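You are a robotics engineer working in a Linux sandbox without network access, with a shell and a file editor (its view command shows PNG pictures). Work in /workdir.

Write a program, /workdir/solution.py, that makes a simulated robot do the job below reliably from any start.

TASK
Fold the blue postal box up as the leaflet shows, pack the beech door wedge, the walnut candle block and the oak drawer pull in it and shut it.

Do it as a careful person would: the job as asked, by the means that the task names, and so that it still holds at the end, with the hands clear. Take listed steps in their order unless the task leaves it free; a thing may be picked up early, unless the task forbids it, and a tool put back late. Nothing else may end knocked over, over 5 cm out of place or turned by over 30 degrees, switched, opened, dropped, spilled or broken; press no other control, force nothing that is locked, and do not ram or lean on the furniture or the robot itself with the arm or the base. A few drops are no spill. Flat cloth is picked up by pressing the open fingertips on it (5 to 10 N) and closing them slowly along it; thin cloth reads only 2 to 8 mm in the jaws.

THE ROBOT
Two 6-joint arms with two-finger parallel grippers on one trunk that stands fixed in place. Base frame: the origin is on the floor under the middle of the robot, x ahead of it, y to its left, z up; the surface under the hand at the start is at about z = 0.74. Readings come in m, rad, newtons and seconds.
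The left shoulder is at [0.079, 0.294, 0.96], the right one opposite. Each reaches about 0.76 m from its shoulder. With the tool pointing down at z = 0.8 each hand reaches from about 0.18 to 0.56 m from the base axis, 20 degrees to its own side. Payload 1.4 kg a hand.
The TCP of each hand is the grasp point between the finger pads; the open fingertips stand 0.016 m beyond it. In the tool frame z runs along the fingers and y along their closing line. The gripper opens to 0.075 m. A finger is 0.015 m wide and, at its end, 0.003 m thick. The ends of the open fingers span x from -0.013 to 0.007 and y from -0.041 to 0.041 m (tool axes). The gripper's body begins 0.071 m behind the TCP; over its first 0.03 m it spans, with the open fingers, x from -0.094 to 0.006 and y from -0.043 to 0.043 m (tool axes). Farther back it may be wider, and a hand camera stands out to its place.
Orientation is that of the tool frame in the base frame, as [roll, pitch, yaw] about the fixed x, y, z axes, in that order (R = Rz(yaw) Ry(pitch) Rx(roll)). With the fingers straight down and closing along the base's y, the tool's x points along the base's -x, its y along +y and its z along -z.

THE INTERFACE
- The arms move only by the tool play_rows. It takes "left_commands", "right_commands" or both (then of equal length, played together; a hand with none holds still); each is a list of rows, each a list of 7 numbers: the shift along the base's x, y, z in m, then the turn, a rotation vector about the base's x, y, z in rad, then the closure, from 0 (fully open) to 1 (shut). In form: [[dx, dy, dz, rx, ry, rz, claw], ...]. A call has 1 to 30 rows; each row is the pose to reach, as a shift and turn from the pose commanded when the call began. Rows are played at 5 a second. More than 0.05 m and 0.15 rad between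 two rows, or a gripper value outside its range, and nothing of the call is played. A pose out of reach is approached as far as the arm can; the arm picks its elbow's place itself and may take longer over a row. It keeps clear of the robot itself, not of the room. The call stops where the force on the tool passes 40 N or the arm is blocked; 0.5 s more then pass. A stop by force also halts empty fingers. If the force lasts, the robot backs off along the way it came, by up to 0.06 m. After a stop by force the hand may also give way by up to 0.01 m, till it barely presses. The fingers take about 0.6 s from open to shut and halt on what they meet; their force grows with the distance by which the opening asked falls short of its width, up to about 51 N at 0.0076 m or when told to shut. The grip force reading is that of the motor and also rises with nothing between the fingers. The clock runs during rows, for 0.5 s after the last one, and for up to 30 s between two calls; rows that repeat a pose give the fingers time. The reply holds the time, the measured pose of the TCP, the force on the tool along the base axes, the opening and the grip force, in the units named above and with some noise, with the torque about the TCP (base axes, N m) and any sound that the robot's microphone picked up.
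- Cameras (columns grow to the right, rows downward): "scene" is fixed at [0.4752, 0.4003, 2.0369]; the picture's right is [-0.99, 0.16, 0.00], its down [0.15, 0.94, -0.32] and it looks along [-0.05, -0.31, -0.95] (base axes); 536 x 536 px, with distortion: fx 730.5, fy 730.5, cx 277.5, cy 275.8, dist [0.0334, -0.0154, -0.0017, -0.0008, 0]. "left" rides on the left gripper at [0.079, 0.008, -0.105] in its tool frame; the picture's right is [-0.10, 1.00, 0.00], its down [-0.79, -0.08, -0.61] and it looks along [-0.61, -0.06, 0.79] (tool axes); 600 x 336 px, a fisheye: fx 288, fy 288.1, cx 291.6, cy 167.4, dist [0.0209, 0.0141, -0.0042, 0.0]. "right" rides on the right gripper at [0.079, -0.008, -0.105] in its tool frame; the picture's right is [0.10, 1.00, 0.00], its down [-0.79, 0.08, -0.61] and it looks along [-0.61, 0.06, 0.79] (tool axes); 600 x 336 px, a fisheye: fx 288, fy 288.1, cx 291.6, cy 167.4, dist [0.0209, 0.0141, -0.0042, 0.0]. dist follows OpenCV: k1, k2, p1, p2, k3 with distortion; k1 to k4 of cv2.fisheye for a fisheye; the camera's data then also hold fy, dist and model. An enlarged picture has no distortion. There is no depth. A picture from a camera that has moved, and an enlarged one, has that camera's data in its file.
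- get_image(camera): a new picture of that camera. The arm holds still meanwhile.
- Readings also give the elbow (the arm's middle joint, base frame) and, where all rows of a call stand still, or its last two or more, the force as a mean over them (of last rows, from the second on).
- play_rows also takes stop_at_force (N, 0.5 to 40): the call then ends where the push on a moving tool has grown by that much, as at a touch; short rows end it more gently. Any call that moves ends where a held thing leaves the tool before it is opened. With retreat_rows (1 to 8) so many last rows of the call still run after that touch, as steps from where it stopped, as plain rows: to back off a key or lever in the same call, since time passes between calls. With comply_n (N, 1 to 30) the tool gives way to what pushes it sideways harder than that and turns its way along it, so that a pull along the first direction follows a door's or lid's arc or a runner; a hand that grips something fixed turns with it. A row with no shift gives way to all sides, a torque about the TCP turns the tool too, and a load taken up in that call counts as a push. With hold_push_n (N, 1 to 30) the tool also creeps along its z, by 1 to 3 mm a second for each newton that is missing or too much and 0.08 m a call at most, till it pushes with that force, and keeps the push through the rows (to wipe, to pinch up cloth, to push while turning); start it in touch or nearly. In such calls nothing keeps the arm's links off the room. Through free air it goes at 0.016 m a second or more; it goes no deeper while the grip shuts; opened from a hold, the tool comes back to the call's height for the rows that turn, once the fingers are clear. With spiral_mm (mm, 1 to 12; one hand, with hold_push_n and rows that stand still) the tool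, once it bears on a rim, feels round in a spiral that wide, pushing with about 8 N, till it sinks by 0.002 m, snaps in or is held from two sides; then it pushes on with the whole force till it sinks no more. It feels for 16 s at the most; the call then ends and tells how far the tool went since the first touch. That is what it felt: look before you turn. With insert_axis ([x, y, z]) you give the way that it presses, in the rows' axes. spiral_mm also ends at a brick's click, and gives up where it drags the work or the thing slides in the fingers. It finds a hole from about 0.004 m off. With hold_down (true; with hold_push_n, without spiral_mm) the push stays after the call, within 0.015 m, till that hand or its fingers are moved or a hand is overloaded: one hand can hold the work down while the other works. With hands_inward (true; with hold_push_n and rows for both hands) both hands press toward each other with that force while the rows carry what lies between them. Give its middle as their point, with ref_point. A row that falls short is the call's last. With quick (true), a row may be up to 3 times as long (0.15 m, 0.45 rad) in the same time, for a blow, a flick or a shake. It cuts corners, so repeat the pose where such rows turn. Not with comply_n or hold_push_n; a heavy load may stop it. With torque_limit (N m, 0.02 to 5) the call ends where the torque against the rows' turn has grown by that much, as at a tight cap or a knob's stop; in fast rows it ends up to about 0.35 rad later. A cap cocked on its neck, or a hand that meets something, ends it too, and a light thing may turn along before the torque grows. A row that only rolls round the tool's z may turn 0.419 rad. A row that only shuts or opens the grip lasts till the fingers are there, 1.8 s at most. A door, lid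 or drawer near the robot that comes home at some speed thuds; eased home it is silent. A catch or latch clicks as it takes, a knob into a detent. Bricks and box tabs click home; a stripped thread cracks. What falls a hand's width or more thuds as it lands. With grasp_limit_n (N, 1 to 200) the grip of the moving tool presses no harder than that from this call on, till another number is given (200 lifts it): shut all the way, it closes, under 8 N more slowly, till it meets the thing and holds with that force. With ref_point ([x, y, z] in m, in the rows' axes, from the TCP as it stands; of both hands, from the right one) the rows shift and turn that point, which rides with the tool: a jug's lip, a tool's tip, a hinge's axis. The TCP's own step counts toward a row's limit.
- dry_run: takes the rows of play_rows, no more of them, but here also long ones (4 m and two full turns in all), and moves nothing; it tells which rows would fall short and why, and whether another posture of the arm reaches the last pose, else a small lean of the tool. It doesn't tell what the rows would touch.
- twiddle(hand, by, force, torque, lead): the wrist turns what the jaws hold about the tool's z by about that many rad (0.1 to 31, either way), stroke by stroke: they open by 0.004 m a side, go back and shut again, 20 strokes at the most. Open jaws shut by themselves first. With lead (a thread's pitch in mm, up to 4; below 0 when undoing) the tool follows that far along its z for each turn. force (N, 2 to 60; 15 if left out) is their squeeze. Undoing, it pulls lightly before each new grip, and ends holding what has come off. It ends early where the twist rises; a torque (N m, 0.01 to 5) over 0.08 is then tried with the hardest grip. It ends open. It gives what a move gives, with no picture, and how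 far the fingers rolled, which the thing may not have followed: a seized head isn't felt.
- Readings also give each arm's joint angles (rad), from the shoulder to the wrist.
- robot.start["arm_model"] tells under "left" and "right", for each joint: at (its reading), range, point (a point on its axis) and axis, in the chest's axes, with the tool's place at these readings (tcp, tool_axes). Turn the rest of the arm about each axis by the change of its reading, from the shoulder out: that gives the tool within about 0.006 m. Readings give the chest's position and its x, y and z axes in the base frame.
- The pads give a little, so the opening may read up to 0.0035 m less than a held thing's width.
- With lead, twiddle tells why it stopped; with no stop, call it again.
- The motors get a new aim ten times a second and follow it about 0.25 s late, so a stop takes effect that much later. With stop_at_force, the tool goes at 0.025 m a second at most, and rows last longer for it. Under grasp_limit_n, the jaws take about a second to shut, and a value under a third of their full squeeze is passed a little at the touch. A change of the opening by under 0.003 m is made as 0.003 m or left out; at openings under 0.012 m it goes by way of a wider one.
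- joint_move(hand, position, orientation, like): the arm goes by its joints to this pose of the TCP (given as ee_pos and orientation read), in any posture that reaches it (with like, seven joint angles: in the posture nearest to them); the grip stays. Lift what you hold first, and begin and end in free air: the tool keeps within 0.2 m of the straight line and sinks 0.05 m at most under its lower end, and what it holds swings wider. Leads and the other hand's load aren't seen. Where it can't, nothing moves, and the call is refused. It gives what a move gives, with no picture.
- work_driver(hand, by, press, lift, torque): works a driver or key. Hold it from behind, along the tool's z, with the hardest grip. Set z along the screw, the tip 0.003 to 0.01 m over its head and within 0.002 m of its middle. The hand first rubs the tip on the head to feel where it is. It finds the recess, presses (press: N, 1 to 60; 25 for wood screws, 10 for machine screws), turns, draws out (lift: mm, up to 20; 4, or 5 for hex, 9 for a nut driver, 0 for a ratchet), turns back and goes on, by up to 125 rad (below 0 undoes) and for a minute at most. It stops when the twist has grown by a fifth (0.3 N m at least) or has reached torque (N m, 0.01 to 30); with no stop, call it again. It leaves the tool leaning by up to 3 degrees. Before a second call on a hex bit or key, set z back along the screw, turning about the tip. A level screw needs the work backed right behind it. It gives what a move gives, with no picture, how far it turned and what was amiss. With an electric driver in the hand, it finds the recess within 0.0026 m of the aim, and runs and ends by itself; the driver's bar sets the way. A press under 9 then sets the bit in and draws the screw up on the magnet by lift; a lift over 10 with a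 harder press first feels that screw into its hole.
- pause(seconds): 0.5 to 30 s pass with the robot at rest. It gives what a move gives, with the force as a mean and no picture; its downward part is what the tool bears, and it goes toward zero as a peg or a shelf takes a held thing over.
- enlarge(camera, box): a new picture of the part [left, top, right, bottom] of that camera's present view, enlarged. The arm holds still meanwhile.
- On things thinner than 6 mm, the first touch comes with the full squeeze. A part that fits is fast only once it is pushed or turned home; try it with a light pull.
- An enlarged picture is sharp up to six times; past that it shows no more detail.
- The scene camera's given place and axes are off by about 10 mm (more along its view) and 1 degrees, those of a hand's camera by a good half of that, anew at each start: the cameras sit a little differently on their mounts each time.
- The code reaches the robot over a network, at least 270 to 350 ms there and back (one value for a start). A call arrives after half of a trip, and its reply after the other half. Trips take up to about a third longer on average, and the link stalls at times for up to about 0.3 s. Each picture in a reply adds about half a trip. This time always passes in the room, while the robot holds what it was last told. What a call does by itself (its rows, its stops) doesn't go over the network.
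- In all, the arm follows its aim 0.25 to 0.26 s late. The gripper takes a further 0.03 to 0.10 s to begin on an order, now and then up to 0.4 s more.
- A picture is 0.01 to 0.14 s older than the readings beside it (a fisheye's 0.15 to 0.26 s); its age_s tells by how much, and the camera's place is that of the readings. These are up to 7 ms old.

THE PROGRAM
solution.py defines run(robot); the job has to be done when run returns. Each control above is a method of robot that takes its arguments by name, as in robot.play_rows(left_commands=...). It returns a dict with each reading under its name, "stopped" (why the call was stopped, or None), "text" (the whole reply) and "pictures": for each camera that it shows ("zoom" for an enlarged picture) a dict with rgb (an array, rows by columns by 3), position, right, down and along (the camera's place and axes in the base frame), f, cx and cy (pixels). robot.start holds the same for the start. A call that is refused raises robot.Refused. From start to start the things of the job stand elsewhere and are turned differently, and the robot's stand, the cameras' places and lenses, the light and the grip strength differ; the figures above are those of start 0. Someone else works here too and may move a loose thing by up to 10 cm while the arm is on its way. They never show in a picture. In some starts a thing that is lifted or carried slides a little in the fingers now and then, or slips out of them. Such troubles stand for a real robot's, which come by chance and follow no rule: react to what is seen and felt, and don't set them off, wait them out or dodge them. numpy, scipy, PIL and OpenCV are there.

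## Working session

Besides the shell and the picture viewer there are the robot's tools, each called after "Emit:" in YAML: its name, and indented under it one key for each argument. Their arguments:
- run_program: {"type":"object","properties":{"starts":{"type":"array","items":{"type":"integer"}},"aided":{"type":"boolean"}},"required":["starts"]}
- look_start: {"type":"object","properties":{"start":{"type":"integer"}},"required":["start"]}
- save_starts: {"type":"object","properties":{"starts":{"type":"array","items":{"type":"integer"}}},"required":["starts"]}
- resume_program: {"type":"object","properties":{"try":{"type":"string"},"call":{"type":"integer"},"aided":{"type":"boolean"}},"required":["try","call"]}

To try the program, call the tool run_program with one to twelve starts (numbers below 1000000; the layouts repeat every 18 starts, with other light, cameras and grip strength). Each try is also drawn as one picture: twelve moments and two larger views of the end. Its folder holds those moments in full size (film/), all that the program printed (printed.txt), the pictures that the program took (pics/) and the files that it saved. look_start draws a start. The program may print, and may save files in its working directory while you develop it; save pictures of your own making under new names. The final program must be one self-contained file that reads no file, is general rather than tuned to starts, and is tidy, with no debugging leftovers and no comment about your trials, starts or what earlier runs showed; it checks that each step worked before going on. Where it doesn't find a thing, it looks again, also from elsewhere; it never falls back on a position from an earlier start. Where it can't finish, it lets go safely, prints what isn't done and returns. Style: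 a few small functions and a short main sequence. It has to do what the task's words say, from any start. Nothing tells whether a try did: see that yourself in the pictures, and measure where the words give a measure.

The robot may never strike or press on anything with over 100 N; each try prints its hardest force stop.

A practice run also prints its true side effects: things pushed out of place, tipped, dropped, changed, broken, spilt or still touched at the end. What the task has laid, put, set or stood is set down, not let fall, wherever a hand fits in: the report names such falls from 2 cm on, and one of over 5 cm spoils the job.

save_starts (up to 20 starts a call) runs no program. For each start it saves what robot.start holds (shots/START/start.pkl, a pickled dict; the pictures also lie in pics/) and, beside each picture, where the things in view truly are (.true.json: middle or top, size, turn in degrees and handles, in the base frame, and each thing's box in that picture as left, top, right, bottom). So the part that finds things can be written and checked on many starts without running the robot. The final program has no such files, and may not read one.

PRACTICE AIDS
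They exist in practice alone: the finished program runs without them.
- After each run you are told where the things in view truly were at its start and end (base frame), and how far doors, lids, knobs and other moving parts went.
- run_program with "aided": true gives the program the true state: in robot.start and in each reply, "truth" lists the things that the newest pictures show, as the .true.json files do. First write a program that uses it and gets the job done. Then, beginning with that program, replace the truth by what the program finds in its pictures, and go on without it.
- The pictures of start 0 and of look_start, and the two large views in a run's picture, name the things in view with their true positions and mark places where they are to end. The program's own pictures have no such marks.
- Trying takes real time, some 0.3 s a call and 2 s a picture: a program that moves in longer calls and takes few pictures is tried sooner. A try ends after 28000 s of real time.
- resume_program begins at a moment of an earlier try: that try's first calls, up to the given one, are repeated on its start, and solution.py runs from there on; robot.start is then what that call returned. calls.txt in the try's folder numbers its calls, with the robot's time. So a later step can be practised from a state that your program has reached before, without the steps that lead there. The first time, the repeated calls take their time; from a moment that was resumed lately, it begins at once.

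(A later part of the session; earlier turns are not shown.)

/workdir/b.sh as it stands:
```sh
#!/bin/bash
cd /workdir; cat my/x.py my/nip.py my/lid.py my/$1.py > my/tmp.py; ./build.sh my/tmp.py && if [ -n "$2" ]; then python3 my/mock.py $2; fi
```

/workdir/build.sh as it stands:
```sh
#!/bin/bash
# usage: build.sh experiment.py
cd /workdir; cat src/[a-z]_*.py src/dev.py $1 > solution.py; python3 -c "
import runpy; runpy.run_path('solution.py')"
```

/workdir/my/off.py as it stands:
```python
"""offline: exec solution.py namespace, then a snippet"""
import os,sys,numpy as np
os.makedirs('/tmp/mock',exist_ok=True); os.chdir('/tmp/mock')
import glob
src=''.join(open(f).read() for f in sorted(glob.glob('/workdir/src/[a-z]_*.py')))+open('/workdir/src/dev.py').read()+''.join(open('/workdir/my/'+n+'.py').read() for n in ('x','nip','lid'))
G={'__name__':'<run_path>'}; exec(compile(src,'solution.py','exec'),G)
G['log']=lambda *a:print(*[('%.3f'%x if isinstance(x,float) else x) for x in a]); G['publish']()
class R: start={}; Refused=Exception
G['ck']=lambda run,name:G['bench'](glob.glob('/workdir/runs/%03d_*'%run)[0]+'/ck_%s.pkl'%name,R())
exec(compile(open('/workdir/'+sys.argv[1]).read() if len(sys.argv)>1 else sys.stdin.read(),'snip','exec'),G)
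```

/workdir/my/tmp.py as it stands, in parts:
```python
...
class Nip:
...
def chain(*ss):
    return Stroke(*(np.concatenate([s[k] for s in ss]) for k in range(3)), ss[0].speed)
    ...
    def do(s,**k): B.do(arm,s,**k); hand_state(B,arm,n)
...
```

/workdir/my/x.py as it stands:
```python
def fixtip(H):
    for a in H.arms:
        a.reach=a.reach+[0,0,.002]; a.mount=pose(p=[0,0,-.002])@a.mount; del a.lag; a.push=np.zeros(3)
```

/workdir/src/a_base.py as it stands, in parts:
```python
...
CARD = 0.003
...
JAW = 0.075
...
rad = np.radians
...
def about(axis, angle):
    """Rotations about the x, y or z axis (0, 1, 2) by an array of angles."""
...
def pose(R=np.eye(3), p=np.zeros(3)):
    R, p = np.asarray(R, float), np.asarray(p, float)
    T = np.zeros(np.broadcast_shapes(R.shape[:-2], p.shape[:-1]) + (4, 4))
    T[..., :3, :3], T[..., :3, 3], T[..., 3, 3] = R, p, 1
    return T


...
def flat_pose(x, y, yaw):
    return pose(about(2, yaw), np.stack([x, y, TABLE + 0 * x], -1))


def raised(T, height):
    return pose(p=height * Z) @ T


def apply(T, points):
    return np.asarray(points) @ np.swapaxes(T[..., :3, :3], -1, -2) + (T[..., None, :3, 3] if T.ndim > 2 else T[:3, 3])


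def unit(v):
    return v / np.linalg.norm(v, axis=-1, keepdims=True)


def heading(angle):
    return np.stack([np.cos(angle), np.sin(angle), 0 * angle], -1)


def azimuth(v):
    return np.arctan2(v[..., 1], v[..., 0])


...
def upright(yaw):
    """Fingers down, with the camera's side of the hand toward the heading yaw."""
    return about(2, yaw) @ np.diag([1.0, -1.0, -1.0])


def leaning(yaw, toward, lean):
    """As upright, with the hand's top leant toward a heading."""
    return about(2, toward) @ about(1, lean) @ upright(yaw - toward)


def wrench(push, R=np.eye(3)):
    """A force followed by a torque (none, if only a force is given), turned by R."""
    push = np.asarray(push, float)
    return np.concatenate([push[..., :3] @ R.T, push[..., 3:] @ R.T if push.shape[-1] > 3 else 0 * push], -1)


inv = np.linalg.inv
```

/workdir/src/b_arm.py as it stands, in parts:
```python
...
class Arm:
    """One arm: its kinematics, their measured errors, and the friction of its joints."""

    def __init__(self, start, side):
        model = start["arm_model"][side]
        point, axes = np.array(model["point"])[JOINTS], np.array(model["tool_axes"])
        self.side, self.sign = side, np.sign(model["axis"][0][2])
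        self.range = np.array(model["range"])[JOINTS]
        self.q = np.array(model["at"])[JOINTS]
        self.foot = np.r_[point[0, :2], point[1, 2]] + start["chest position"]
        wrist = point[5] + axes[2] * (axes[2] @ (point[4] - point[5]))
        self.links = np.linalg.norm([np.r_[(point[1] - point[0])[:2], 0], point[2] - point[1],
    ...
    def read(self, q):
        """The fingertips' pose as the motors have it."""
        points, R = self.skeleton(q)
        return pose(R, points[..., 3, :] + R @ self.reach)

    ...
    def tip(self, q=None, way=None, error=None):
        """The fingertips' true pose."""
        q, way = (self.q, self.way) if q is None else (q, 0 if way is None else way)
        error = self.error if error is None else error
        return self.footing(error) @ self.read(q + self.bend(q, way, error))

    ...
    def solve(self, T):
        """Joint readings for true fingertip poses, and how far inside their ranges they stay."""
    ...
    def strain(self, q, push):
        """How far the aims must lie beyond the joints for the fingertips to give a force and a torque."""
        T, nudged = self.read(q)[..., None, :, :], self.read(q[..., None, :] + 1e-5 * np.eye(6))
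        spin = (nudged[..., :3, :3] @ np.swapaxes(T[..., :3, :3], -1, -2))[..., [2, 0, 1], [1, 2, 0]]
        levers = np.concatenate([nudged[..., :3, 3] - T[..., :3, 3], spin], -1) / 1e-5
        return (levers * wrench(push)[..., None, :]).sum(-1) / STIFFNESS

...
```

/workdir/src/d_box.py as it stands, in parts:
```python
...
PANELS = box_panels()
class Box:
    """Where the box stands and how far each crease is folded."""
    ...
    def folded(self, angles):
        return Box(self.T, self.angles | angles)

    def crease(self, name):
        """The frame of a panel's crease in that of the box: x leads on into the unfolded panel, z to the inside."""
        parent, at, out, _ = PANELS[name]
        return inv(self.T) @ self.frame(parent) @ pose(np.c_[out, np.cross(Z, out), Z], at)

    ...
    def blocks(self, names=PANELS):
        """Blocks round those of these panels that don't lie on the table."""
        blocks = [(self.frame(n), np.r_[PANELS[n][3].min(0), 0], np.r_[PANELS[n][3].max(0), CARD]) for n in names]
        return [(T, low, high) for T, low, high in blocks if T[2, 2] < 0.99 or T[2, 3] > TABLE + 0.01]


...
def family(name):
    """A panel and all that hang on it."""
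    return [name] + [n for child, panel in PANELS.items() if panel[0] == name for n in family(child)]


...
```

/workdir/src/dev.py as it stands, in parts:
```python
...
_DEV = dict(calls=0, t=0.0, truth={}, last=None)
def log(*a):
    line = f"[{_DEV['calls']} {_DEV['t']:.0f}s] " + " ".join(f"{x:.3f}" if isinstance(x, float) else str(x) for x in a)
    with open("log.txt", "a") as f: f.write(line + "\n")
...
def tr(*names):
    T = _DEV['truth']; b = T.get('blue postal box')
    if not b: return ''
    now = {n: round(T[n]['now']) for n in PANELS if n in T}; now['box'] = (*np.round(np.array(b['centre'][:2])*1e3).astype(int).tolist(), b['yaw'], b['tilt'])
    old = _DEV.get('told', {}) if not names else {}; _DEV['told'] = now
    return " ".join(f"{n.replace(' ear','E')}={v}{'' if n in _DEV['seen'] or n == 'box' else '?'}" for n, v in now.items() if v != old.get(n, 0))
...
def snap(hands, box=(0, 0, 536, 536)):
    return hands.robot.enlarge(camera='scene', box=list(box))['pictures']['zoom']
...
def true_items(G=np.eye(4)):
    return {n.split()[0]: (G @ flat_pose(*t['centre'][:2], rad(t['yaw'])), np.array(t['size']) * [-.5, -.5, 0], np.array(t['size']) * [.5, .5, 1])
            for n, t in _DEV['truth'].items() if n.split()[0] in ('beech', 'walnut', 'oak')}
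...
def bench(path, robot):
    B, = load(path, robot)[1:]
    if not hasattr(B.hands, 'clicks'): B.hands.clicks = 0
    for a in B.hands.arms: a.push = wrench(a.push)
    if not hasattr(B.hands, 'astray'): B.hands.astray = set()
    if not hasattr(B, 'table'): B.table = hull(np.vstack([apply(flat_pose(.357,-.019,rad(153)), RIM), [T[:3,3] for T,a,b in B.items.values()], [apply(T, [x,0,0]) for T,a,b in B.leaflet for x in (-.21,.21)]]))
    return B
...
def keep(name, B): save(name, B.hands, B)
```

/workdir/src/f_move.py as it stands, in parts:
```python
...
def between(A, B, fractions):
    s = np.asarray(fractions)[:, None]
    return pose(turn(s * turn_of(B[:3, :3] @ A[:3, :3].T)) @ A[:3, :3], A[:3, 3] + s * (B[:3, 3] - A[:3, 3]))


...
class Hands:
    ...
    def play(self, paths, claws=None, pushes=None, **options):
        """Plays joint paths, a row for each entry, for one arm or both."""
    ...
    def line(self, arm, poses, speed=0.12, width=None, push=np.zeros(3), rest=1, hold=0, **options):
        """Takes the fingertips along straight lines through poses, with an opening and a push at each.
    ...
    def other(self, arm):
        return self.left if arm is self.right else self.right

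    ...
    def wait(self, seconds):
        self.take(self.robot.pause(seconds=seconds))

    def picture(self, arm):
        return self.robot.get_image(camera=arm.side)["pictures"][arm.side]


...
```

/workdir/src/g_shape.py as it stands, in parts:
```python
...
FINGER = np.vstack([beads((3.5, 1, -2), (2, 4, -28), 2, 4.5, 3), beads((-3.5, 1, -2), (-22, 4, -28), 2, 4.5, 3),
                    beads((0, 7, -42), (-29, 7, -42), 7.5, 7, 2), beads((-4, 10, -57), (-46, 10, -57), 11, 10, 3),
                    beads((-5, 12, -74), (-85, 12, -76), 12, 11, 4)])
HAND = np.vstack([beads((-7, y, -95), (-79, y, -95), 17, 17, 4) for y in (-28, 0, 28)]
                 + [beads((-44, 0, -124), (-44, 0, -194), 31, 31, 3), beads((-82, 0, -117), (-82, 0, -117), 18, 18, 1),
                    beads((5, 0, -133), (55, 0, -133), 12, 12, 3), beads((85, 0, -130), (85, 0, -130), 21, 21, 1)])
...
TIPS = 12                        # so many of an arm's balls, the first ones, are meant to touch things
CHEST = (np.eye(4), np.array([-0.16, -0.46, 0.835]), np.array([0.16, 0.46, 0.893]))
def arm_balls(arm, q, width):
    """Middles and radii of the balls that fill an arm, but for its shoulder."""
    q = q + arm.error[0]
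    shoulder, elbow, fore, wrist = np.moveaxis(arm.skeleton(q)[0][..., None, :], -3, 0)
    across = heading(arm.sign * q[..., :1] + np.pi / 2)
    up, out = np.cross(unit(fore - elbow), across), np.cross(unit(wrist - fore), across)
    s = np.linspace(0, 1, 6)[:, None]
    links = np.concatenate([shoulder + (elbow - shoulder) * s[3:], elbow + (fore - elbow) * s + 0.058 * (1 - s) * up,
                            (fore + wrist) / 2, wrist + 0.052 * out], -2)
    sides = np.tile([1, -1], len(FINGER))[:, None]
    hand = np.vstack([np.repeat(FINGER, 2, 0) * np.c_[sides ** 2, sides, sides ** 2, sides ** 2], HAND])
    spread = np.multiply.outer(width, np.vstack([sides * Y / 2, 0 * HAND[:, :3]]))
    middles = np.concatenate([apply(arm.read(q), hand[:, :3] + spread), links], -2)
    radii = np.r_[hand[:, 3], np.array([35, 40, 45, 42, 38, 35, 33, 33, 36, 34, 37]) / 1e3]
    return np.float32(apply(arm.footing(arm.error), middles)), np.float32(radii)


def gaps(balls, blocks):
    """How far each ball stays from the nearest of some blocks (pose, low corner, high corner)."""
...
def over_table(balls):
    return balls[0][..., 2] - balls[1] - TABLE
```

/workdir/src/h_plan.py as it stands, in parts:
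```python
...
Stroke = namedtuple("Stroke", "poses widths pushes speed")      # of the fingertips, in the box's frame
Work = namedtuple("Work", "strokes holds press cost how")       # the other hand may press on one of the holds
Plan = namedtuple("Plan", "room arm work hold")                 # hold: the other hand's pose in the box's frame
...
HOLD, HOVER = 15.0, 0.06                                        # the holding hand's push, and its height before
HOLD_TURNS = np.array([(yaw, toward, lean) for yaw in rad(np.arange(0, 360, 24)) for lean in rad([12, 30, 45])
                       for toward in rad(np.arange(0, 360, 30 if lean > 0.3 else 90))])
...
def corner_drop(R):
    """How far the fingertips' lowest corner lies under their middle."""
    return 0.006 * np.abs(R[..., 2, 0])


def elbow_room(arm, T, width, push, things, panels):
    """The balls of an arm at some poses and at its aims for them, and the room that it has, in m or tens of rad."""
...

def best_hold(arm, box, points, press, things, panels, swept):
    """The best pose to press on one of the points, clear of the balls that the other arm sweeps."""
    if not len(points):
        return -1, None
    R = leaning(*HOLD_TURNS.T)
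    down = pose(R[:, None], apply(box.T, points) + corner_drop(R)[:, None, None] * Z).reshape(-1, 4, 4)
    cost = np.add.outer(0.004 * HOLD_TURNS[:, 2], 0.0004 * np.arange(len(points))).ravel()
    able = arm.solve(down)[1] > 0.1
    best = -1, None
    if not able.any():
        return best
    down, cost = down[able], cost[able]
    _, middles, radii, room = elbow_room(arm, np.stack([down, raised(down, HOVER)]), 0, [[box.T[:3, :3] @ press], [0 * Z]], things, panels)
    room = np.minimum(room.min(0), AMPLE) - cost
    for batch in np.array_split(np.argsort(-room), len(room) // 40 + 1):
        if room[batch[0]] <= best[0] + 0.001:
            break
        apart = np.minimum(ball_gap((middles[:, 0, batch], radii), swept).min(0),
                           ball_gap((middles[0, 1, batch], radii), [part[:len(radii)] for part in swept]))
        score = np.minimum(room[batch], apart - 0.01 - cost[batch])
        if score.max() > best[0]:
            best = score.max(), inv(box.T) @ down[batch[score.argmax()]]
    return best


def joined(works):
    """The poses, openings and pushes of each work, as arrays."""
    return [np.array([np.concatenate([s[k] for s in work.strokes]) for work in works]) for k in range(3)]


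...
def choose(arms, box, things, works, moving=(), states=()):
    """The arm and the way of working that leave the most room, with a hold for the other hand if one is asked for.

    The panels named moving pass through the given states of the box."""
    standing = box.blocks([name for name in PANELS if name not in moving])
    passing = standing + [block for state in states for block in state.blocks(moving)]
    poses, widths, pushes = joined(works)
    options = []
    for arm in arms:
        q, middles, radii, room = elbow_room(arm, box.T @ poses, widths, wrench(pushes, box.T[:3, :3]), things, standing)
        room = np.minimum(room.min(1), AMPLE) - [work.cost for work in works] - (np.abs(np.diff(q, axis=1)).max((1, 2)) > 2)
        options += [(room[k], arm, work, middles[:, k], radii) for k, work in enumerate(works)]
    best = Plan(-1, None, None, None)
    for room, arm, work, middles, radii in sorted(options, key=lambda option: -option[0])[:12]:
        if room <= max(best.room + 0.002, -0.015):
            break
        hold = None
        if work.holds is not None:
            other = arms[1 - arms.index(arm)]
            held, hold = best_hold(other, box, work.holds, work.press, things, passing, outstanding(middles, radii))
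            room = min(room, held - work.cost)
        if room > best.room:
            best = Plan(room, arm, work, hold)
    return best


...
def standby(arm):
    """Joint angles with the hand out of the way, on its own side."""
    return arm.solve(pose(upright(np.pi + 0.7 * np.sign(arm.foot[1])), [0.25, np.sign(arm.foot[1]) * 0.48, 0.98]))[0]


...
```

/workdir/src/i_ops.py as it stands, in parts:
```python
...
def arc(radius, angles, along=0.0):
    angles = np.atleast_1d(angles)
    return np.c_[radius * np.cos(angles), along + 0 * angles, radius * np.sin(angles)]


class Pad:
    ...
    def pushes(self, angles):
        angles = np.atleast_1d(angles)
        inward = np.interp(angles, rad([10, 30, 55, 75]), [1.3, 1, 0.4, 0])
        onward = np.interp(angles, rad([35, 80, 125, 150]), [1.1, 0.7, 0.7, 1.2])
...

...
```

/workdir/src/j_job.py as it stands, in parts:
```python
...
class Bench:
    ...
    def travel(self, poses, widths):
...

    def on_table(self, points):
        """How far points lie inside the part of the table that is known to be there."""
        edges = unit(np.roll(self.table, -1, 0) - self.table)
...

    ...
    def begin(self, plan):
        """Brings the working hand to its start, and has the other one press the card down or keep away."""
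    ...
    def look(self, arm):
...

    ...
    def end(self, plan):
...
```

View /workdir/my/b.png

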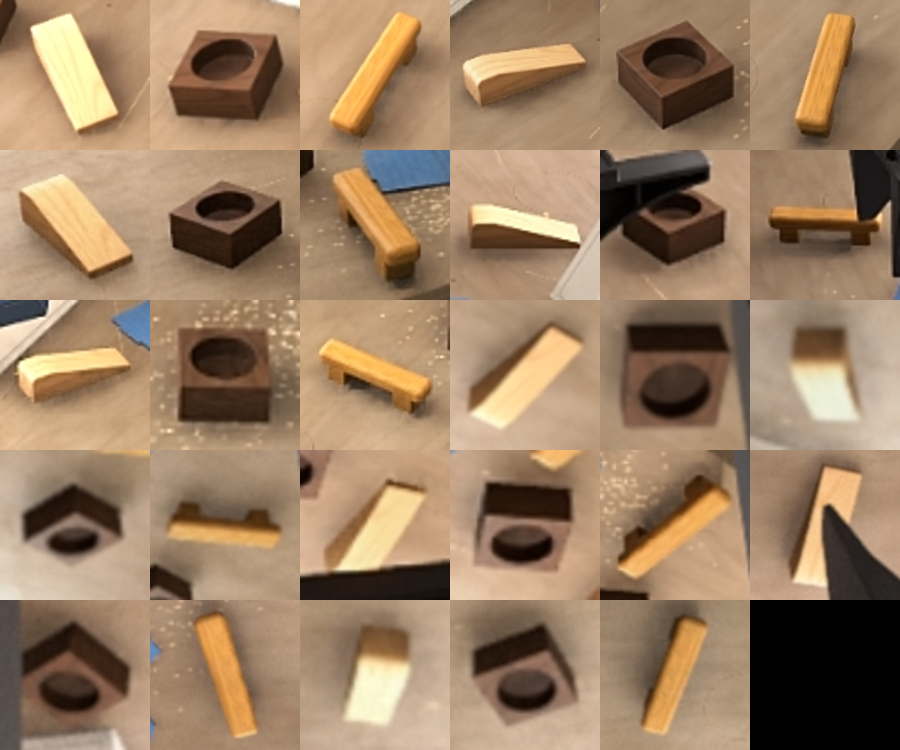

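```bash
cd /workdir && cp my/lid.py my/lid_old.py && python3 - <<'E'
import re
s=open('src/h_plan.py').read()
s=s.replace('''Work = namedtuple("Work", "strokes holds press cost how")       # the other hand may press on one of the holds''',
'''Work = namedtuple("Work", "strokes holds press cost how away", defaults=[None])     # holds: for the other hand, leaning away''')
s=s.replace('''def best_hold(arm, box, points, press, things, panels, swept):
    """The best pose to press on one of the points, clear of the balls that the other arm sweeps."""
    if not len(points):
        return -1, None
    R = leaning(*HOLD_TURNS.T)
''','''def best_hold(arm, box, work, things, panels, swept):
    """The best pose to press on one of the work's holds, clear of the balls that the other arm sweeps."""
    points, press, R = work.holds, work.press, leaning(*HOLD_TURNS.T)
    if not len(points):
        return -1, None
''')
s=s.replace('''    able = arm.solve(down)[1] > 0.1
''','''    able = arm.solve(down)[1] > 0.1
    if work.away is not None:
        facing = (box.T[:3, :3] @ work.away) @ down[:, :3, :3]
        able &= (facing[:, 2] < -0.55) & (facing[:, 0] > -0.4)
''')
s=s.replace("best_hold(other, box, work.holds, work.press, things,","best_hold(other, box, work, things,")
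open('src/h_plan.py','w').write(s)
s=open('src/g_shape.py').read()
s=s.replace('''    hand = np.vstack([np.repeat(FINGER, 2, 0) * np.c_[sides ** 2, sides, sides ** 2, sides ** 2], HAND])
    spread = np.multiply.outer(width, np.vstack([sides * Y / 2, 0 * HAND[:, :3]]))
''','''    hand = np.vstack([np.repeat(FINGER, 2, 0) * np.c_[sides ** 2, sides, sides ** 2, sides ** 2], HAND, arm.load])
    spread = np.multiply.outer(width, np.vstack([sides * Y / 2, np.zeros((len(hand) - len(sides), 3))]))
''')
open('src/g_shape.py','w').write(s)
s=open('src/b_arm.py').read()
s=s.replace('''    """One arm: its kinematics, their measured errors, and the friction of its joints."""
''','''    """One arm: its kinematics, their measured errors, and the friction of its joints."""
    load = np.zeros((0, 4))      # balls that fill what the hand carries
''')
open('src/b_arm.py','w').write(s)
E
cat > my/lid.py <<'E'


# ---------------------------------------------------------------- the back wall and the lid

def wing_stroke(box, how, angles, width, back=0, push=0):
    """The jaws stand astride a wing and turn with the lid about the back wall's crease."""
    side, yaw, lean = how
    angles, back = np.broadcast_arrays(np.atleast_1d(angles), back)
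    R = about(1, -angles)
    tool = leaning(yaw, 0, lean)
    point = np.array([0.115, -side * 0.079, 0.018]) - np.outer(back, tool[:, 2])
    return stroke(box.crease("back"), R @ tool, (R @ point[..., None])[..., 0], width, arc(push, angles + np.pi / 2), 0.07)


def back_works(box):
    works = []
    for side in (1, -1):
        holds = [[-side * u, v, CARD] for v in (0.02, -0.01) for u in (0.02, 0.04, 0, -0.02)]
        for yaw in (0, np.pi):
            for lean in rad([30, 42, 15, 52]):
                how = side, yaw, lean
                strokes = [wing_stroke(box, how, box.angles["back"], 0.035, 0.06), wing_stroke(box, how, rad([0, 30, 60, 90]), 0.004),
                           wing_stroke(box, how, rad(45), 0.03, 0.06)]
                works.append(Work(strokes, holds, -HOLD * Z, 0, how))
    return works


def raise_back(bench):
    plan = bench.plan(back_works(bench.box), family("back"), [bench.box.folded({"back": a}) for a in rad([30, 60, 90])])
    arm, how = plan.arm, plan.work.how
    bench.begin(plan)
    bench.look(arm)
    box, start = bench.box, bench.box.angles["back"]
    bench.do(arm, wing_stroke(box, how, start, 0.035, [0.03, 0]), hold=HOLD)
    bench.do(arm, wing_stroke(box, how, [start] * 4, 0), hold=HOLD, grasp_limit_n=200)
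    for part in ([10, 20, 30, 45], [60, 75, 88, 88]):
        bench.do(arm, wing_stroke(box, how, rad(part), 0, push=2), hold=HOLD)
    bench.do(arm, wing_stroke(box, how, rad([75, 60, 47]), 0), hold=HOLD)
    bench.do(arm, wing_stroke(box, how, rad(47), 0.03, [0, 0, 0, 0.06]), hold=HOLD)
    bench.box.angles["back"] = rad(45)
    bench.look(arm)
    bench.end(plan)


class Closer:
    """The hand that takes the lid over, leaning back; places are those of its front finger, from the back wall's crease."""

    def __init__(self, yaw, pitch, along):
        self.R, self.along = leaning(yaw, 0, rad(31)) @ about(1, pitch), along

    def stroke(self, box, points, widths=0, pushes=(0, 0, 0)):
        return stroke(box.crease("back"), self.R, points + self.along * Y + corner_drop(self.R) * Z, widths, pushes, 0.07, -X)

    def place(self, box, arm):
        T = inv(box.T @ box.crease("back")) @ arm.tip()
        return (T[:3, 3] - T[:3, 1] * np.sign(T[0, 1]) * arm.width / 2 - corner_drop(self.R) * Z) * [1, 0, 1]

    def behind(self, angles):
        """Where the finger is when the back wall and the lid together are bent so far."""
        angles = np.atleast_1d(angles)
        r = np.interp(angles, rad([45, 75, 100, 135, 156, 180]), [0.158, 0.138, 0.135, 0.082, 0.0625, 0.058])
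        sink = np.interp(angles, rad([45, 75]), [0.018, 0])
        return arc(0.051, np.minimum(angles, np.pi / 2)) + arc(r, angles) + arc(0.004, angles - np.pi / 2) - np.outer(sink, Z)

    def pushing(self, box, angles, offset=0, extra=0):
        angles = np.atleast_1d(angles)
        return self.stroke(box, self.behind(angles) + offset, np.interp(angles, rad([100, 135]), [0, 0.073]),
                           arc(1.5, angles + np.pi / 2) + extra)


def shut_works(box, holds):
    works = []
    for yaw in (np.pi / 2, -np.pi / 2):
        for pitch in rad([0, 15, -15, 30, -30]):
            for along in (0, 0.03, -0.03):
                closer = Closer(yaw, pitch, along)
                strokes = [closer.pushing(box, box.angles["back"], [0.04, 0, 0]), closer.pushing(box, rad([75, 100, 120, 135, 156, 180]))]
                works.append(Work(strokes, holds, -HOLD * Z, abs(pitch) / 150 + abs(along) / 30, closer, -Y))
    return works


def shut_lid(B, holds):
    H=B.hands
    states = [B.box.folded({'back': a, 'lid': b}) for a, b in rad([[60, 0], [90, 0], [90, 22], [90, 45]])]
    plan = B.plan(shut_works(B.box, holds), family('back'), states, enough=0.003)
    arm, c = plan.arm, plan.work.how; other = H.other(arm)
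    B.begin(plan); B.look(arm); box = B.box; a = box.angles['back'] + box.angles['lid']
    for part in (np.linspace(a, rad(75), 3), rad([88, 100]), rad([110, 120]), rad([128, 135])):
        B.do(arm, c.pushing(box, part), hold=15)
    B.c, B.arm, B.hold = c, arm, plan.hold
    keep('half', B)


def tuck(B):
    H=B.hands; c=B.c; arm=B.arm; other=H.other(arm); box=B.box; R=B.hold[:3,:3]
    nose = (0.006 * abs(R[1, 0]) + 0.002) * Y
    def A(v, z, f=0): return stroke(np.eye(4), R, np.array([0, v, z]) - nose, 0, f * Y, 0.08)
    def show(): log('   B', np.round(c.place(box, arm)*1e3), 'A', np.round((apply(inv(box.T), other.tip()[:3,3]) + nose)*1e3), tr())
    globals()['note']=lambda *a: show()
    def both(sa, sb):
        plans = {}; claws = {}; pushes = {}
        for x, s in ((other, sa), (arm, sb)):
            plans[x] = x.solve(between(x.tip(x.goal), box.T @ s.poses[-1], [.2, .4, .6, .8, 1, 1]))[0]; claws[x] = 1 - s.widths[-1]/JAW
            pushes[x] = np.linspace(x.push, wrench(s.pushes[-1], box.T[:3, :3]), 6)[[1, 2, 3, 4, 5, 5]]
        H.play(plans, claws, pushes); show()
    B.do(other, chain(stroke(B.hold, np.eye(3), np.outer([0, -.04, -.09], Z), 0), A(-.125, .095)))
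    offset = np.zeros(3)
    for g in rad([147, 156, 156]):
        B.do(arm, c.pushing(box, g, offset)); offset += .7*(c.behind(g)[0] - c.place(box, arm))*Z
    H.picture(other); snap(H, (200, 200, 450, 450))
    for v, z, f in ((-.09, .095, 1), (-.075, .086, 3), (-.065, .084, 4), (-.062, .084, 5)):
        both(A(v, z, f), c.pushing(box, rad(156), offset, -max(f, 1.5)*X))
    H.picture(other)
    for g, z in ((163, .072), (170, .063), (172, .063)):
        both(A(-.064, z, 5), c.pushing(box, rad(g), offset, [-5, 0, -3])); offset += .8*(c.behind(rad(g))[0] - c.place(box, arm))*Z
    H.picture(other)
    both(A(-.09, .08), c.pushing(box, rad(172), offset, [-1, 0, -3]))
    B.do(other, A(-.12, .11))
    B.do(arm, c.pushing(box, [np.pi]*2, 0, [0, 0, -14])); H.picture(other); log(tr()); H.wait(5)
    B.do(arm, c.pushing(box, np.pi, [.005, 0, .01])); B.do(arm, c.pushing(box, np.pi, [.03, 0, .05]))
    H.picture(other); log(tr()); H.wait(20); H.picture(other); snap(H, (200, 200, 450, 450)); log(tr(1))
note0=note
E
cat > my/pack.py <<'E'


# ---------------------------------------------------------------- packing

SIZES = {"beech": (0.1, 0.032, 0.028), "walnut": (0.054, 0.054, 0.028), "oak": (0.1, 0.022, 0.028)}
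GRIP_AT = {"beech": (-0.015, -0.032, 0.005), "walnut": (0, 0.012, -0.012), "oak": (0, 0.028, -0.028)}
SLOTS = {"oak": (-0.057, 0.008), "beech": (-0.014, 0.008), "walnut": (0.042, 0.036)}      # or mirrored


def item_turns(name):
    return np.arange(0, 2 * np.pi, np.pi / 2 if name == "walnut" else np.pi)


def item_grips(name):
    """Poses of the fingertips in an item's frame, and what speaks against each."""
    grips, costs = [], []
    for yaw in item_turns(name):
        for along in GRIP_AT[name]:
            for pitch in rad(np.arange(-50, 51, 10)):
                for roll in rad([0, 10, -10]):
                    R = about(2, yaw) @ about(0, roll) @ about(1, pitch) @ upright(0.0)
                    at = along * (heading(yaw) if name == "walnut" else X) + R[:, 2] * [0.012, 0.012, 0]
                    grips.append(pose(R, at + (0.004 + corner_drop(R) + 0.02 * abs(roll)) * Z))
                    costs.append(0.006 * pitch ** 2 + 0.03 * abs(roll) + 0.1 * abs(along - GRIP_AT[name][0]))
    return np.array(grips), np.array(costs)


def backed(T, by):
    return T @ pose(p=-by * Z)


def best_carry(bench, name):
    """The arm, the grip and the item's place in the box that leave the most room."""
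    T, low, high = bench.items[name]
    grips, costs = item_grips(name)
    others = [(B, a + [0.006, 0.006, 0], b - 0.006) for n, (B, a, b) in bench.items.items() if n != name]
    things, panels = [CHEST, *bench.leaflet, *others], bench.box.blocks()
    slots = [(m, pose(about(2, yaw + np.pi / 2), [m * SLOTS[name][0], SLOTS[name][1], CARD])) for m in bench.mirrors for yaw in item_turns(name)]
    best = -1, None
    for arm in bench.hands.arms:
        def room(poses, width):
            return elbow_room(arm, np.array(poses), width, np.zeros(3), things, panels)[3].min(0)
        picking = room([T @ grips, raised(T @ grips, 0.05), raised(T @ grips, 0.09)], min(2 * high[1] + 0.025, JAW))
        for mirror, slot in slots:
            down = bench.box.T @ slot @ grips
            score = np.minimum(np.minimum(picking, room([down, raised(down, 0.075)], 2 * high[1] + 0.008)), 0.01) - costs
            if score.max() > best[0]:
                best = score.max(), (arm, grips[score.argmax()], mirror, slot)
    return best


def pack(bench, name):
    hands = bench.hands
    room, (arm, grip, mirror, slot) = best_carry(bench, name)
    log("carry", name, room, arm.side, mirror, np.round(grip[:3, 3] * 1e3), np.round(grip[:3, 2], 2))
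    T, low, high = bench.items.pop(name)
    wide = min(2 * high[1] + 0.03, JAW)
    bench.travel({arm: raised(T @ grip, 0.06), hands.other(arm): standby(hands.other(arm))}, {arm: wide})
    hands.picture(arm)
    hands.line(arm, [raised(T @ grip, 0.01), T @ grip], 0.07)
    hands.line(arm, [T @ grip] * 3, width=0, grasp_limit_n=30)
    hands.line(arm, [raised(T @ grip, 0.08)], 0.1)
    log("  held", arm.width * 1e3); hands.picture(arm)
    arm.load = np.c_[apply(inv(grip), np.linspace([low[0] + 0.015, 0, 0.014], [high[0] - 0.015, 0, 0.014], 4)), np.full(4, 0.02)]
    down = bench.box.T @ slot @ grip
    bench.travel({arm: raised(down, 0.075)}, {})
    arm.load = Arm.load
    hands.picture(arm)
    hands.line(arm, [raised(down, 0.01), down, down], 0.07, push=np.outer([0, -1, -3], Z))
    hands.line(arm, [down] * 3, width=2 * high[1] + 0.008, push=-1 * Z)
    hands.line(arm, [raised(down, 0.075)], 0.1, grasp_limit_n=200)
    hands.picture(arm)
    bench.items[name], bench.mirrors = (bench.box.T @ slot, low, high), [mirror]
    it = true_items(_DEV['G'])[name][0]; it = inv(bench.box.T) @ it
    log("  lies", np.round(it[:2, 3] * 1e3), np.degrees(azimuth(it[:3, 0])), "slot", slot[:2, 3] * 1e3, tr())
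E
sed -i 's#my/lid.py my/\$1#my/lid.py my/pack.py my/$1#' b.sh; sed -i "s/('x','nip','lid')/('x','nip','lid','pack')/" my/off.py
cat > my/e22.py <<'E'
def main(robot):
    B=bench('/workdir/runs/047_start6/ck_wing+.pkl',robot); log(tr(1)); H=B.hands
    raise_back(B); keep('back',B); log(tr(1))
    B.mirrors=[1,-1]
    for n in B.items: log(n, best_carry(B,n)[0])
    for n in ('oak','beech','walnut'): pack(B,n); keep(n,B)
E
./b.sh e22 40
```

```text
Traceback (most recent call last):
  File "solution.py", line 1255, in run
    main(robot)
    ~~~~^^^^^^^
  File "solution.py", line 1549, in main
    raise_back(B); keep('back',B); log(tr(1))
    ~~~~~~~~~~^^^
  File "solution.py", line 1378, in raise_back
    plan = bench.plan(back_works(bench.box), family("back"), [bench.box.folded({"back": a}) for a in rad([30, 60, 90])])
  File "solution.py", line 1175, in plan
    raise Failed("the hands have no room")
<run_path>.Failed: the hands have no room

[336 839s] front=90? rim=81? inner=98? flap=52? side+=89? wing+=102? backE+=85? frontE+=90? side-=89? wing-=102? backE-=93? frontE-=90? box=(383, 60, 168.0, 0)
[336 839s] search -1 374 -0.013 1.7s
[336 839s] plan ['floor'] 0.019 right 0.0s p[-86. -40.  76.] cam 90 lean 25 to 90
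[336 839s] route 0.100 1.301 0.000
[342 15s] slid to [ 0.34 -0.15] 155.783
[342 15s] plan ['back'] -0.006 right 2.1s p[-79. 244.  56.] cam 90 lean 52 to 90 HOLD p[ 40. -10.   6.] cam -59 lean 30 to -66
[342 15s] Traceback (most recent call last):
  File "solution.py", line 1255, in run
    main(robot)
    ~~~~^^^^^^^
  File "solution.py", line 1549, in main
    raise_back(B); keep('back',B); log(tr(1))
    ~~~~~~~~~~^^^
  File "solution.py", line 1378, in raise_back
    plan = bench.plan(back_works(bench.box), family("back"), [bench.box.folded({"back": a}) for a in rad([30, 60, 90])])
  File "solution.py", line 1175, in plan
    raise Failed("the hands have no room")
<run_path>.Failed: the hands have no room
```

```bash
cd /workdir && cat >> src/dev.py <<'E'
def why(arm, T, width, push, things, panels):
    q, margin = arm.solve(T); aim = q + arm.strain(q, push)
    balls, aimed = arm_balls(arm, q, width), arm_balls(arm, aim, width)
    lim = np.minimum(q - arm.range[:, 0], arm.range[:, 1] - q)
    parts = dict(joint=(np.minimum.reduce([margin, arm.margin(aim), 2.25 - q[..., 2]]) - .03) / 10, card=np.minimum(gaps(balls, panels), over_table(balls))[..., TIPS:].min(-1) + .004,
        things=gaps(balls, things).min(-1) - .008, chest=gaps(aimed, [CHEST]).min(-1) - .008, give=(0.135 - np.linalg.norm(aimed[0][..., 0, :] - balls[0][..., 0, :], axis=-1)) / 2)
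    k = min(parts, key=lambda k: parts[k].min()); i = parts[k].argmin()
    return '%s %.0f@%d%s' % (k, parts[k].min() * 1e3, i, ' j%d' % (lim[i].argmin() + 1 if lim[i].min() < .2 else 0) if k == 'joint' else '')
def whys(B, works, moving, T=None, top=99):
    box = Box(B.box.T if T is None else T, B.box.angles); poses, widths, pushes = joined(works); out = []
    for arm in B.hands.arms:
        for k, w in enumerate(works):
            out.append((why(arm, box.T @ poses[k], widths[k], wrench(pushes[k], box.T[:3, :3]), B.things(), box.blocks([n for n in PANELS if n not in moving])), arm.side[0], k))
    return sorted(out, key=lambda o: -float(o[0].split()[1].split('@')[0]))[:top]
E
python3 my/off.py <<'E'
B=ck(47,'wing+'); W=back_works(B.box)
for T in (B.box.T, flat_pose(.38,0.,rad(180)), flat_pose(.36,-.1,rad(180)), flat_pose(.36,-.1,rad(150))):
    print([(a,b,W[k].how[0],int(np.degrees(W[k].how[1])),int(np.degrees(W[k].how[2]))) for a,b,k in whys(B,W,family('back'),T,10)])
E
```

```text
[('joint -52@0 j6', 'l', 1, 0, 14), ('joint -88@4 j6', 'r', 1, 180, 52), ('joint -139@4 j6', 'r', 1, 180, 42), ('joint -182@0 j4', 'l', 1, 180, 14), ('joint -201@4 j4', 'r', 1, 0, 52), ('joint -202@0 j6', 'l', 1, 0, 29), ('joint -268@4 j6', 'r', -1, 180, 52), ('joint -275@4 j6', 'r', 1, 180, 29), ('joint -310@4 j4', 'r', 1, 0, 42), ('joint -334@0 j6', 'l', -1, 0, 14)]
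[('joint -22@1 j0', 'r', 1, 0, 52), ('joint -40@4 j4', 'r', 1, 0, 42), ('joint -61@4 j6', 'r', 1, 180, 52), ('joint -71@4 j6', 'r', 1, 180, 42), ('joint -84@4 j6', 'r', 1, 180, 29), ('joint -103@4 j4', 'r', 1, 0, 29), ('joint -121@4 j4', 'r', 1, 180, 14), ('joint -136@4 j4', 'r', -1, 180, 52), ('joint -204@4 j4', 'r', 1, 0, 14), ('joint -244@4 j4', 'r', -1, 180, 42)]
[('joint -20@2 j0', 'r', 1, 0, 42), ('joint -25@1 j0', 'r', 1, 0, 29), ('joint -36@0 j6', 'r', 1, 0, 52), ('joint -37@4 j4', 'r', 1, 0, 14), ('things -41@1', 'r', -1, 180, 52), ('things -42@0', 'r', -1, 0, 42), ('things -42@1', 'r', -1, 0, 52), ('things -44@1', 'r', -1, 180, 42), ('joint -47@4 j6', 'r', 1, 180, 52), ('joint -55@4 j6', 'r', -1, 180, 29)]
[('joint -29@4 j4', 'r', -1, 0, 52), ('joint -65@4 j6', 'r', -1, 180, 52), ('joint -75@4 j6', 'r', -1, 180, 42), ('joint -83@1 j3', 'r', 1, 0, 29), ('joint -85@4 j4', 'r', 1, 0, 14), ('joint -85@4 j4', 'r', -1, 0, 42), ('joint -86@4 j6', 'r', -1, 180, 29), ('joint -92@1 j3', 'r', 1, 0, 42), ('joint -92@1 j3', 'r', 1, 0, 52), ('joint -97@4 j6', 'r', 1, 180, 52)]
```

```bash
cd /workdir && python3 - <<'E'
s=open('my/lid.py').read()
a=s.index('def wing_stroke'); b=s.index('class Closer')
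s=s[:a]+s[b:]
s=s.replace('''

def shut_works(box, holds):
    works = []
    for yaw in (np.pi / 2, -np.pi / 2):
        for pitch in rad([0, 15, -15, 30, -30]):
            for along in (0, 0.03, -0.03):
                closer = Closer(yaw, pitch, along)
                strokes = [closer.pushing(box, box.angles["back"], [0.04, 0, 0]), closer.pushing(box, rad([75, 100, 120, 135, 156, 180]))]
                works.append(Work(strokes, holds, -HOLD * Z, abs(pitch) / 150 + abs(along) / 30, closer, -Y))
    return works
''','''
    def lifting(self, box, angles, width, back=0, pull=0):
        """The jaws stand astride the flap and take the lid's end up."""
        angles, back = np.broadcast_arrays(np.atleast_1d(angles), back)
        R = about(1, -0.6 * angles) @ self.R
        points = arc(0.204, angles, self.along) - R[:, :, 2] * (0.018 + back[:, None])
        return stroke(box.crease("back"), R, points, width, arc(pull, angles + 0.6), 0.08)

    def raising(self, box, way=1):
        """From behind the lid's end to the back wall, which it pushes upright."""
        points = np.array([[235, 0, 75], [200, 0, 70], [150, 0, 110], [95, 0, 150], [45, 0, 150], [20, 0, 100], [3, 0, 45], [3, 0, 45]]) / 1e3
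        return self.stroke(box, points[::way], 0, np.outer([0, 0, 1, 1, 1.5, 2.5, 4, 4][::way], -X))


def closers():
    return [(Closer(yaw, pitch, along), abs(pitch) / 150 + abs(along) / 30) for yaw in (np.pi / 2, -np.pi / 2)
            for pitch in rad([0, 15, -15, 30, -30]) for along in (0, 0.03, -0.03)]


def back_works(box):
    holds = [[u, v, CARD] for v in (0.02, -0.01) for u in (0, 0.025, -0.025)]
    return [Work([c.lifting(box, 0, 0.036, 0.05), c.lifting(box, rad([0, 35, 68]), 0.02), c.raising(box)], holds, -HOLD * Z, cost, c)
            for c, cost in closers()]


def raise_back(bench):
    plan = bench.plan(back_works(bench.box), family("back"), [bench.box.folded({"back": a}) for a in rad([30, 60, 90])], enough=0.003)
    arm, closer = plan.arm, plan.work.how
    bench.begin(plan)
    bench.look(arm)
    box = bench.box
    bench.do(arm, closer.lifting(box, 0, 0.036, [0.025, 0]), hold=HOLD)
    bench.do(arm, closer.lifting(box, [0] * 4, 0), hold=HOLD, grasp_limit_n=200)
    bench.do(arm, closer.lifting(box, rad([10, 20, 30, 40, 50, 60, 68]), 0, pull=2), hold=HOLD)
    bench.hands.picture(arm); log(tr())
    bench.do(arm, closer.lifting(box, rad([60, 50, 40, 32]), 0), hold=HOLD)
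    bench.do(arm, chain(closer.lifting(box, rad(32), 0.036, [0, 0, 0, 0.045]), closer.stroke(box, np.array([[0.24, 0, 0.15]]), 0.02)), hold=HOLD)
    bench.look(arm)
    bench.do(arm, closer.raising(box), hold=HOLD)
    bench.hands.picture(arm); log(tr())
    bench.do(arm, closer.stroke(box, np.array([[30, 0, 70], [80, 0, 120], [170, 0, 140], [200, 0, 170]]) / 1e3), hold=HOLD)
    bench.box.angles["back"] = rad(45)
    bench.look(arm)
    bench.end(plan)


def shut_works(box, holds):
    return [Work([c.pushing(box, box.angles["back"], [0.04, 0, 0]), c.pushing(box, rad([75, 100, 120, 135, 156, 180]))],
                 holds, -HOLD * Z, cost, c, -Y) for c, cost in closers()]
''')
open('my/lid.py','w').write(s)
E
sed -i "s/    B.mirrors=\[1,-1\]/    B.mirrors=[1,-1]; B.box.angles['back']=max(B.box.angles['back'],rad(45)) if _DEV.get('mock') else B.box.angles['back']/" my/e22.py
./b.sh e22 40 | grep -v "route\|  at"
```

```text
[336 839s] front=90? rim=81? inner=98? flap=52? side+=89? wing+=102? backE+=85? frontE+=90? side-=89? wing-=102? backE-=93? frontE-=90? box=(383, 60, 168.0, 0)
[336 839s] search -0.008 374 0.001 2.4s
[336 839s] plan ['floor'] 0.020 left 0.0s p[86. -0. 76.] cam -90 lean 0 to -180
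[342 14s] slid to [0.4  0.09] 179.783
[342 14s] plan ['back'] 0.002 right 2.8s p[ 18. 319.  58.] cam -8 lean 34 to 63 HOLD p[ 25. -10.   3.] cam -12 lean 12 to -90
[348 30s] 
[353 44s] 
[355 51s] CHECKPOINT back call 355
[355 51s] front=90? rim=81? inner=98? flap=52? side+=89? wing+=102? backE+=85? frontE+=90? side-=89? wing-=102? backE-=93? frontE-=90? box=(383, 60, 168.0, 0)
[355 51s] beech 0.005
[355 51s] walnut -0.009
[355 51s] oak 0.004
[355 51s] carry oak 0.004 left -1 [ 2. -2.  9.] [ 0.17 -0.17 -0.97]
[360 61s]   held 0.000
[367 72s]   lies [-154. -133.] -133.002 slot [57.  8.] 
[367 72s] CHECKPOINT oak call 367
[367 72s] carry beech -0.003 left -1 [-24.   0.   9.] [-0.77  0.   -0.64]
[372 82s]   held 0.000
[379 91s]   lies [-200.   50.] -80.002 slot [14.  8.] 
[379 91s] CHECKPOINT beech call 379
[379 91s] carry walnut -0.009 right -1 [ 3. -1. 12.] [-0.77 -0.11 -0.63]
[385 106s]   held 0.000
[392 116s]   lies [-267.  138.] -25.002 slot [-42.  36.] 
[392 116s] CHECKPOINT walnut call 392
```

```bash
cd /workdir && cat >> my/pack.py <<'E'


TOPS = {"beech": [(-0.03, 0, 0.026), (0, 0, 0.019), (0.03, 0, 0.011)], "walnut": [(0, 0, 0.025)],
        "oak": [(0, 0, 0.028), (0.028, 0, 0.028), (-0.028, 0, 0.028)]}


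def draw_near(bench, name):
    """Presses a fingertip on an item that lies too far off, and slides it nearer."""
    hands = bench.hands
    T, low, high = bench.items.pop(name)
    shifts = np.array([far * heading(way) for far in (0.04, 0.08, 0.12, 0.16, 0.2) for way in rad(np.arange(90, 271, 15))])
    outline = apply(T, [[x, y, 0.01] for x in (low[0], 0, high[0]) for y in (low[1], high[1])])
    ways = outline + np.multiply.outer(np.linspace(0, 1, 7), shifts)[:, :, None]
    clear = gaps((ways, 0), bench.things() + bench.box.blocks()).min(-1)
    free = (clear >= np.minimum(clear[0], np.array([0, .01, .01, .01, .01, .02, .03])[:, None]) - 0.001).all(0) & (bench.on_table(ways[-1]).min(-1) > -0.02)
    far = np.min([np.linalg.norm((T[:3, 3] + shifts - arm.foot)[:, :2], axis=1) for arm in hands.arms], 0)
    shift = shifts[np.argmin(np.maximum(far, 0.48) + 0.1 * np.linalg.norm(shifts, axis=1) + ~free)]
    turns = np.array([(yaw, toward, lean) for yaw in rad(np.arange(0, 360, 20)) for toward in rad(np.arange(120, 241, 15)) for lean in rad([20, 35, 45, 52, 58, 63])])
    R = leaning(*turns.T)
    down = pose(R[:, None], apply(T, TOPS[name]) + corner_drop(R)[:, None, None] * Z).reshape(-1, 4, 4)
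    best = -1, None, None
    for arm in hands.arms:
        room = elbow_room(arm, np.stack([raised(down, 0.04), down, pose(p=shift) @ down]), 0, -5 * Z, bench.things(), bench.box.blocks())[3].min(0)
        if room.max() > best[0]:
            best = room.max(), arm, down[room.argmax()]
    room, arm, down = best
    log("draw", name, shift, room, arm.side, np.round(down[:3, 2], 2), np.round(down[:3, 0], 2))
    bench.items[name] = T, low, high
    bench.travel({arm: raised(down, 0.04), hands.other(arm): standby(hands.other(arm))}, {arm: 0})
    hands.picture(arm)
    hands.line(arm, [raised(down, 0.006), down, down, down], 0.06, push=np.outer([0, -1, -4, -5], Z))
    hands.line(arm, [down, pose(p=shift) @ down], 0.06, push=2 * unit(shift) - 5 * Z)
    hands.line(arm, [arm.tip(), raised(arm.tip(), 0.05)], 0.1)
    hands.picture(arm)
    bench.items[name] = pose(p=shift) @ T, low, high
    if not _DEV.get('mock'): bench.items[name] = true_items(_DEV['G'])[name]
    log("  moved", (bench.items[name][0][:3, 3] - T[:3, 3]) * 1e3, _DEV['truth'][[n for n in _DEV['truth'] if n.startswith(name)][0]])
E
cat > my/e22.py <<'E'
def main(robot):
    B=bench('/workdir/runs/047_start6/ck_wing+.pkl',robot); log(tr(1)); H=B.hands
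    raise_back(B); keep('back',B); log(tr(1))
    B.mirrors=[1,-1]
    pack(B,'oak')
    for n in ('beech','walnut'):
        draw_near(B,n); pack(B,n); keep(n,B)
    snap(H,(100,200,400,500))
E
./b.sh e22 60 | grep -v "route\|  at" | tail -14
```

```text
[367 72s]   lies [-154. -133.] -133.002 slot [57.  8.] 
[367 72s] draw beech [-0.06   0.104  0.   ] 0.036 left [ 0.29 -0.5  -0.82] [-0.78 -0.62  0.1 ]
[373 85s]   moved [-60.    103.923   0.   ] {'name': 'beech door wedge', 'centre': [0.608, 0.043, 0.754], 'size': [0.1, 0.032, 0.028], 'yaw': 100.0, 'tilt': 0, 'foot_top_z': [0.74, 0.768]}
[373 85s] carry beech 0.003 left -1 [-19.   0.   6.] [-0.34  0.   -0.94]
[378 96s]   held 0.000
[385 105s]   lies [-200.   50.] -80.002 slot [14.  8.] 
[385 105s] CHECKPOINT beech call 385
[385 105s] draw walnut [-0.1    0.173  0.   ] 0.018 left [ 0.6  -0.6  -0.53] [-0.74 -0.67 -0.07]
[391 119s]   moved [-100.     173.205    0.   ] {'name': 'walnut candle block', 'centre': [0.675, -0.045, 0.754], 'size': [0.054, 0.054, 0.028], 'yaw': 155.0, 'tilt': 0, 'foot_top_z': [0.74, 0.768]}
[391 119s] carry walnut 0.004 left -1 [6. 0. 7.] [-0.5   0.   -0.87]
[396 129s]   held 0.000
[403 138s]   lies [-267.  138.] -25.002 slot [-42.  36.] 
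[403 138s] CHECKPOINT walnut call 403
```

Emit:
resume_program:
  try: "047_start6"
  call: 336
  aided: true

```text
start 6: the program ran to its end; ended at 1001 s after 68 calls; force stops 0; side effects: none; picture: runs/048_start6/film.png
truly, at the start (base frame, m): blue postal box middle [0.357, -0.019, 0.741], turned 153.0 degrees; beech door wedge middle [0.608, 0.043, 0.754], turned 100.0 degrees; blue postal box inside top [0.356, -0.02, 0.743], turned 153.0 degrees; walnut candle block middle [0.675, -0.045, 0.754], turned 155.0 degrees; oak drawer pull middle [0.562, 0.226, 0.754], turned 47.0 degrees; blue postal box right front ear middle [0.305, 0.128, 0.741], turned to -0.0 degrees (shut 90.0, open 0.0); blue postal box front wall middle [0.405, 0.077, 0.741], turned to -0.0 degrees (shut 90.0, open 0.0); blue postal box wall top middle [0.418, 0.103, 0.741], turned to -0.0 degrees (shut 90.0, open 0.0); blue postal box right side middle [0.256, 0.032, 0.741], turned to 0.0 degrees (shut 90.0, open 0.0); blue postal box inner wall middle [0.431, 0.128, 0.741], turned to -0.0 degrees (shut 90.0, open 0.0); blue postal box back wall middle [0.308, -0.115, 0.741], turned to -0.0 degrees (shut 90.0, open 0.0); blue postal box lid middle [0.262, -0.206, 0.741], turned to 0.0 degrees (shut 90.0, open 0.0); blue postal box left back ear middle [0.409, -0.165, 0.741], turned to 0.0 degrees (shut 90.0, open 0.0); blue postal box left lid wing middle [0.352, -0.254, 0.741], turned to 0.0 degrees (shut 90.0, open 0.0); blue postal box right back ear middle [0.209, -0.064, 0.741], turned to 0.0 degrees (shut 90.0, open 0.0); blue postal box right lid wing middle [0.17, -0.163, 0.741], turned to 0.0 degrees (shut 90.0, open 0.0)
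truly, at the end (base frame, m): blue postal box middle [0.408, 0.088, 0.741], turned 179.0 degrees; beech door wedge middle [0.418, 0.08, 0.757], turned 91.0 degrees; blue postal box inside top [0.408, 0.087, 0.743], turned 179.0 degrees; walnut candle block middle [0.359, 0.055, 0.757], turned 86.0 degrees; oak drawer pull middle [0.461, 0.083, 0.757], turned -91.0 degrees; blue postal box right back ear middle [0.349, 0.012, 0.767], turned to 91.9 degrees (shut 90.0, open 0.0); blue postal box right side middle [0.322, 0.09, 0.767], turned to 89.8 degrees (shut 90.0, open 0.0); blue postal box back wall middle [0.407, -0.014, 0.757], turned to 37.5 degrees (shut 90.0, open 0.0); blue postal box wall top middle [0.409, 0.167, 0.793], turned to 81.1 degrees (shut 90.0, open 0.0); blue postal box left back ear middle [0.466, 0.011, 0.768], turned to 94.3 degrees (shut 90.0, open 0.0); blue postal box inner wall middle [0.409, 0.163, 0.768], turned to 98.0 degrees (shut 90.0, open 0.0); blue postal box right lid wing middle [0.327, -0.085, 0.836], turned to 101.4 degrees (shut 90.0, open 0.0); blue postal box front wall middle [0.409, 0.17, 0.767], turned to 89.5 degrees (shut 90.0, open 0.0); blue postal box left side middle [0.495, 0.087, 0.767], turned to 88.9 degrees (shut 90.0, open 0.0); blue postal box lid middle [0.405, -0.095, 0.819], turned to -0.2 degrees (shut 90.0, open 0.0); blue postal box left lid wing middle [0.483, -0.087, 0.836], turned to 102.4 degrees (shut 90.0, open 0.0)
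truly, parts that move: blue postal box right front ear turns from 90 (shut) to 0 (open) degrees: -0 at the start, -0 to 89.6 on the way, 89.6 at the end; blue postal box front wall turns from 90 (shut) to 0 (open) degrees: -0 at the start, -0 to 89.5 on the way, 89.5 at the end; blue postal box wall top turns from 90 (shut) to 0 (open) degrees: -0 at the start, -0 to 81.2 on the way, 81.1 at the end; blue postal box right side turns from 90 (shut) to 0 (open) degrees: 0 at the start, 0 to 89.9 on the way, 89.8 at the end; blue postal box inner wall turns from 90 (shut) to 0 (open) degrees: -0 at the start, -0 to 98 on the way, 98 at the end; blue postal box back wall turns from 90 (shut) to 0 (open) degrees: -0 at the start, -0.4 to 90.6 on the way, 37.5 at the end; blue postal box lid turns from 90 (shut) to 0 (open) degrees: 0 at the start, -0.3 to 11.1 on the way, -0.2 at the end; blue postal box left back ear turns from 90 (shut) to 0 (open) degrees: 0 at the start, 0 to 94.3 on the way, 94.3 at the end
```

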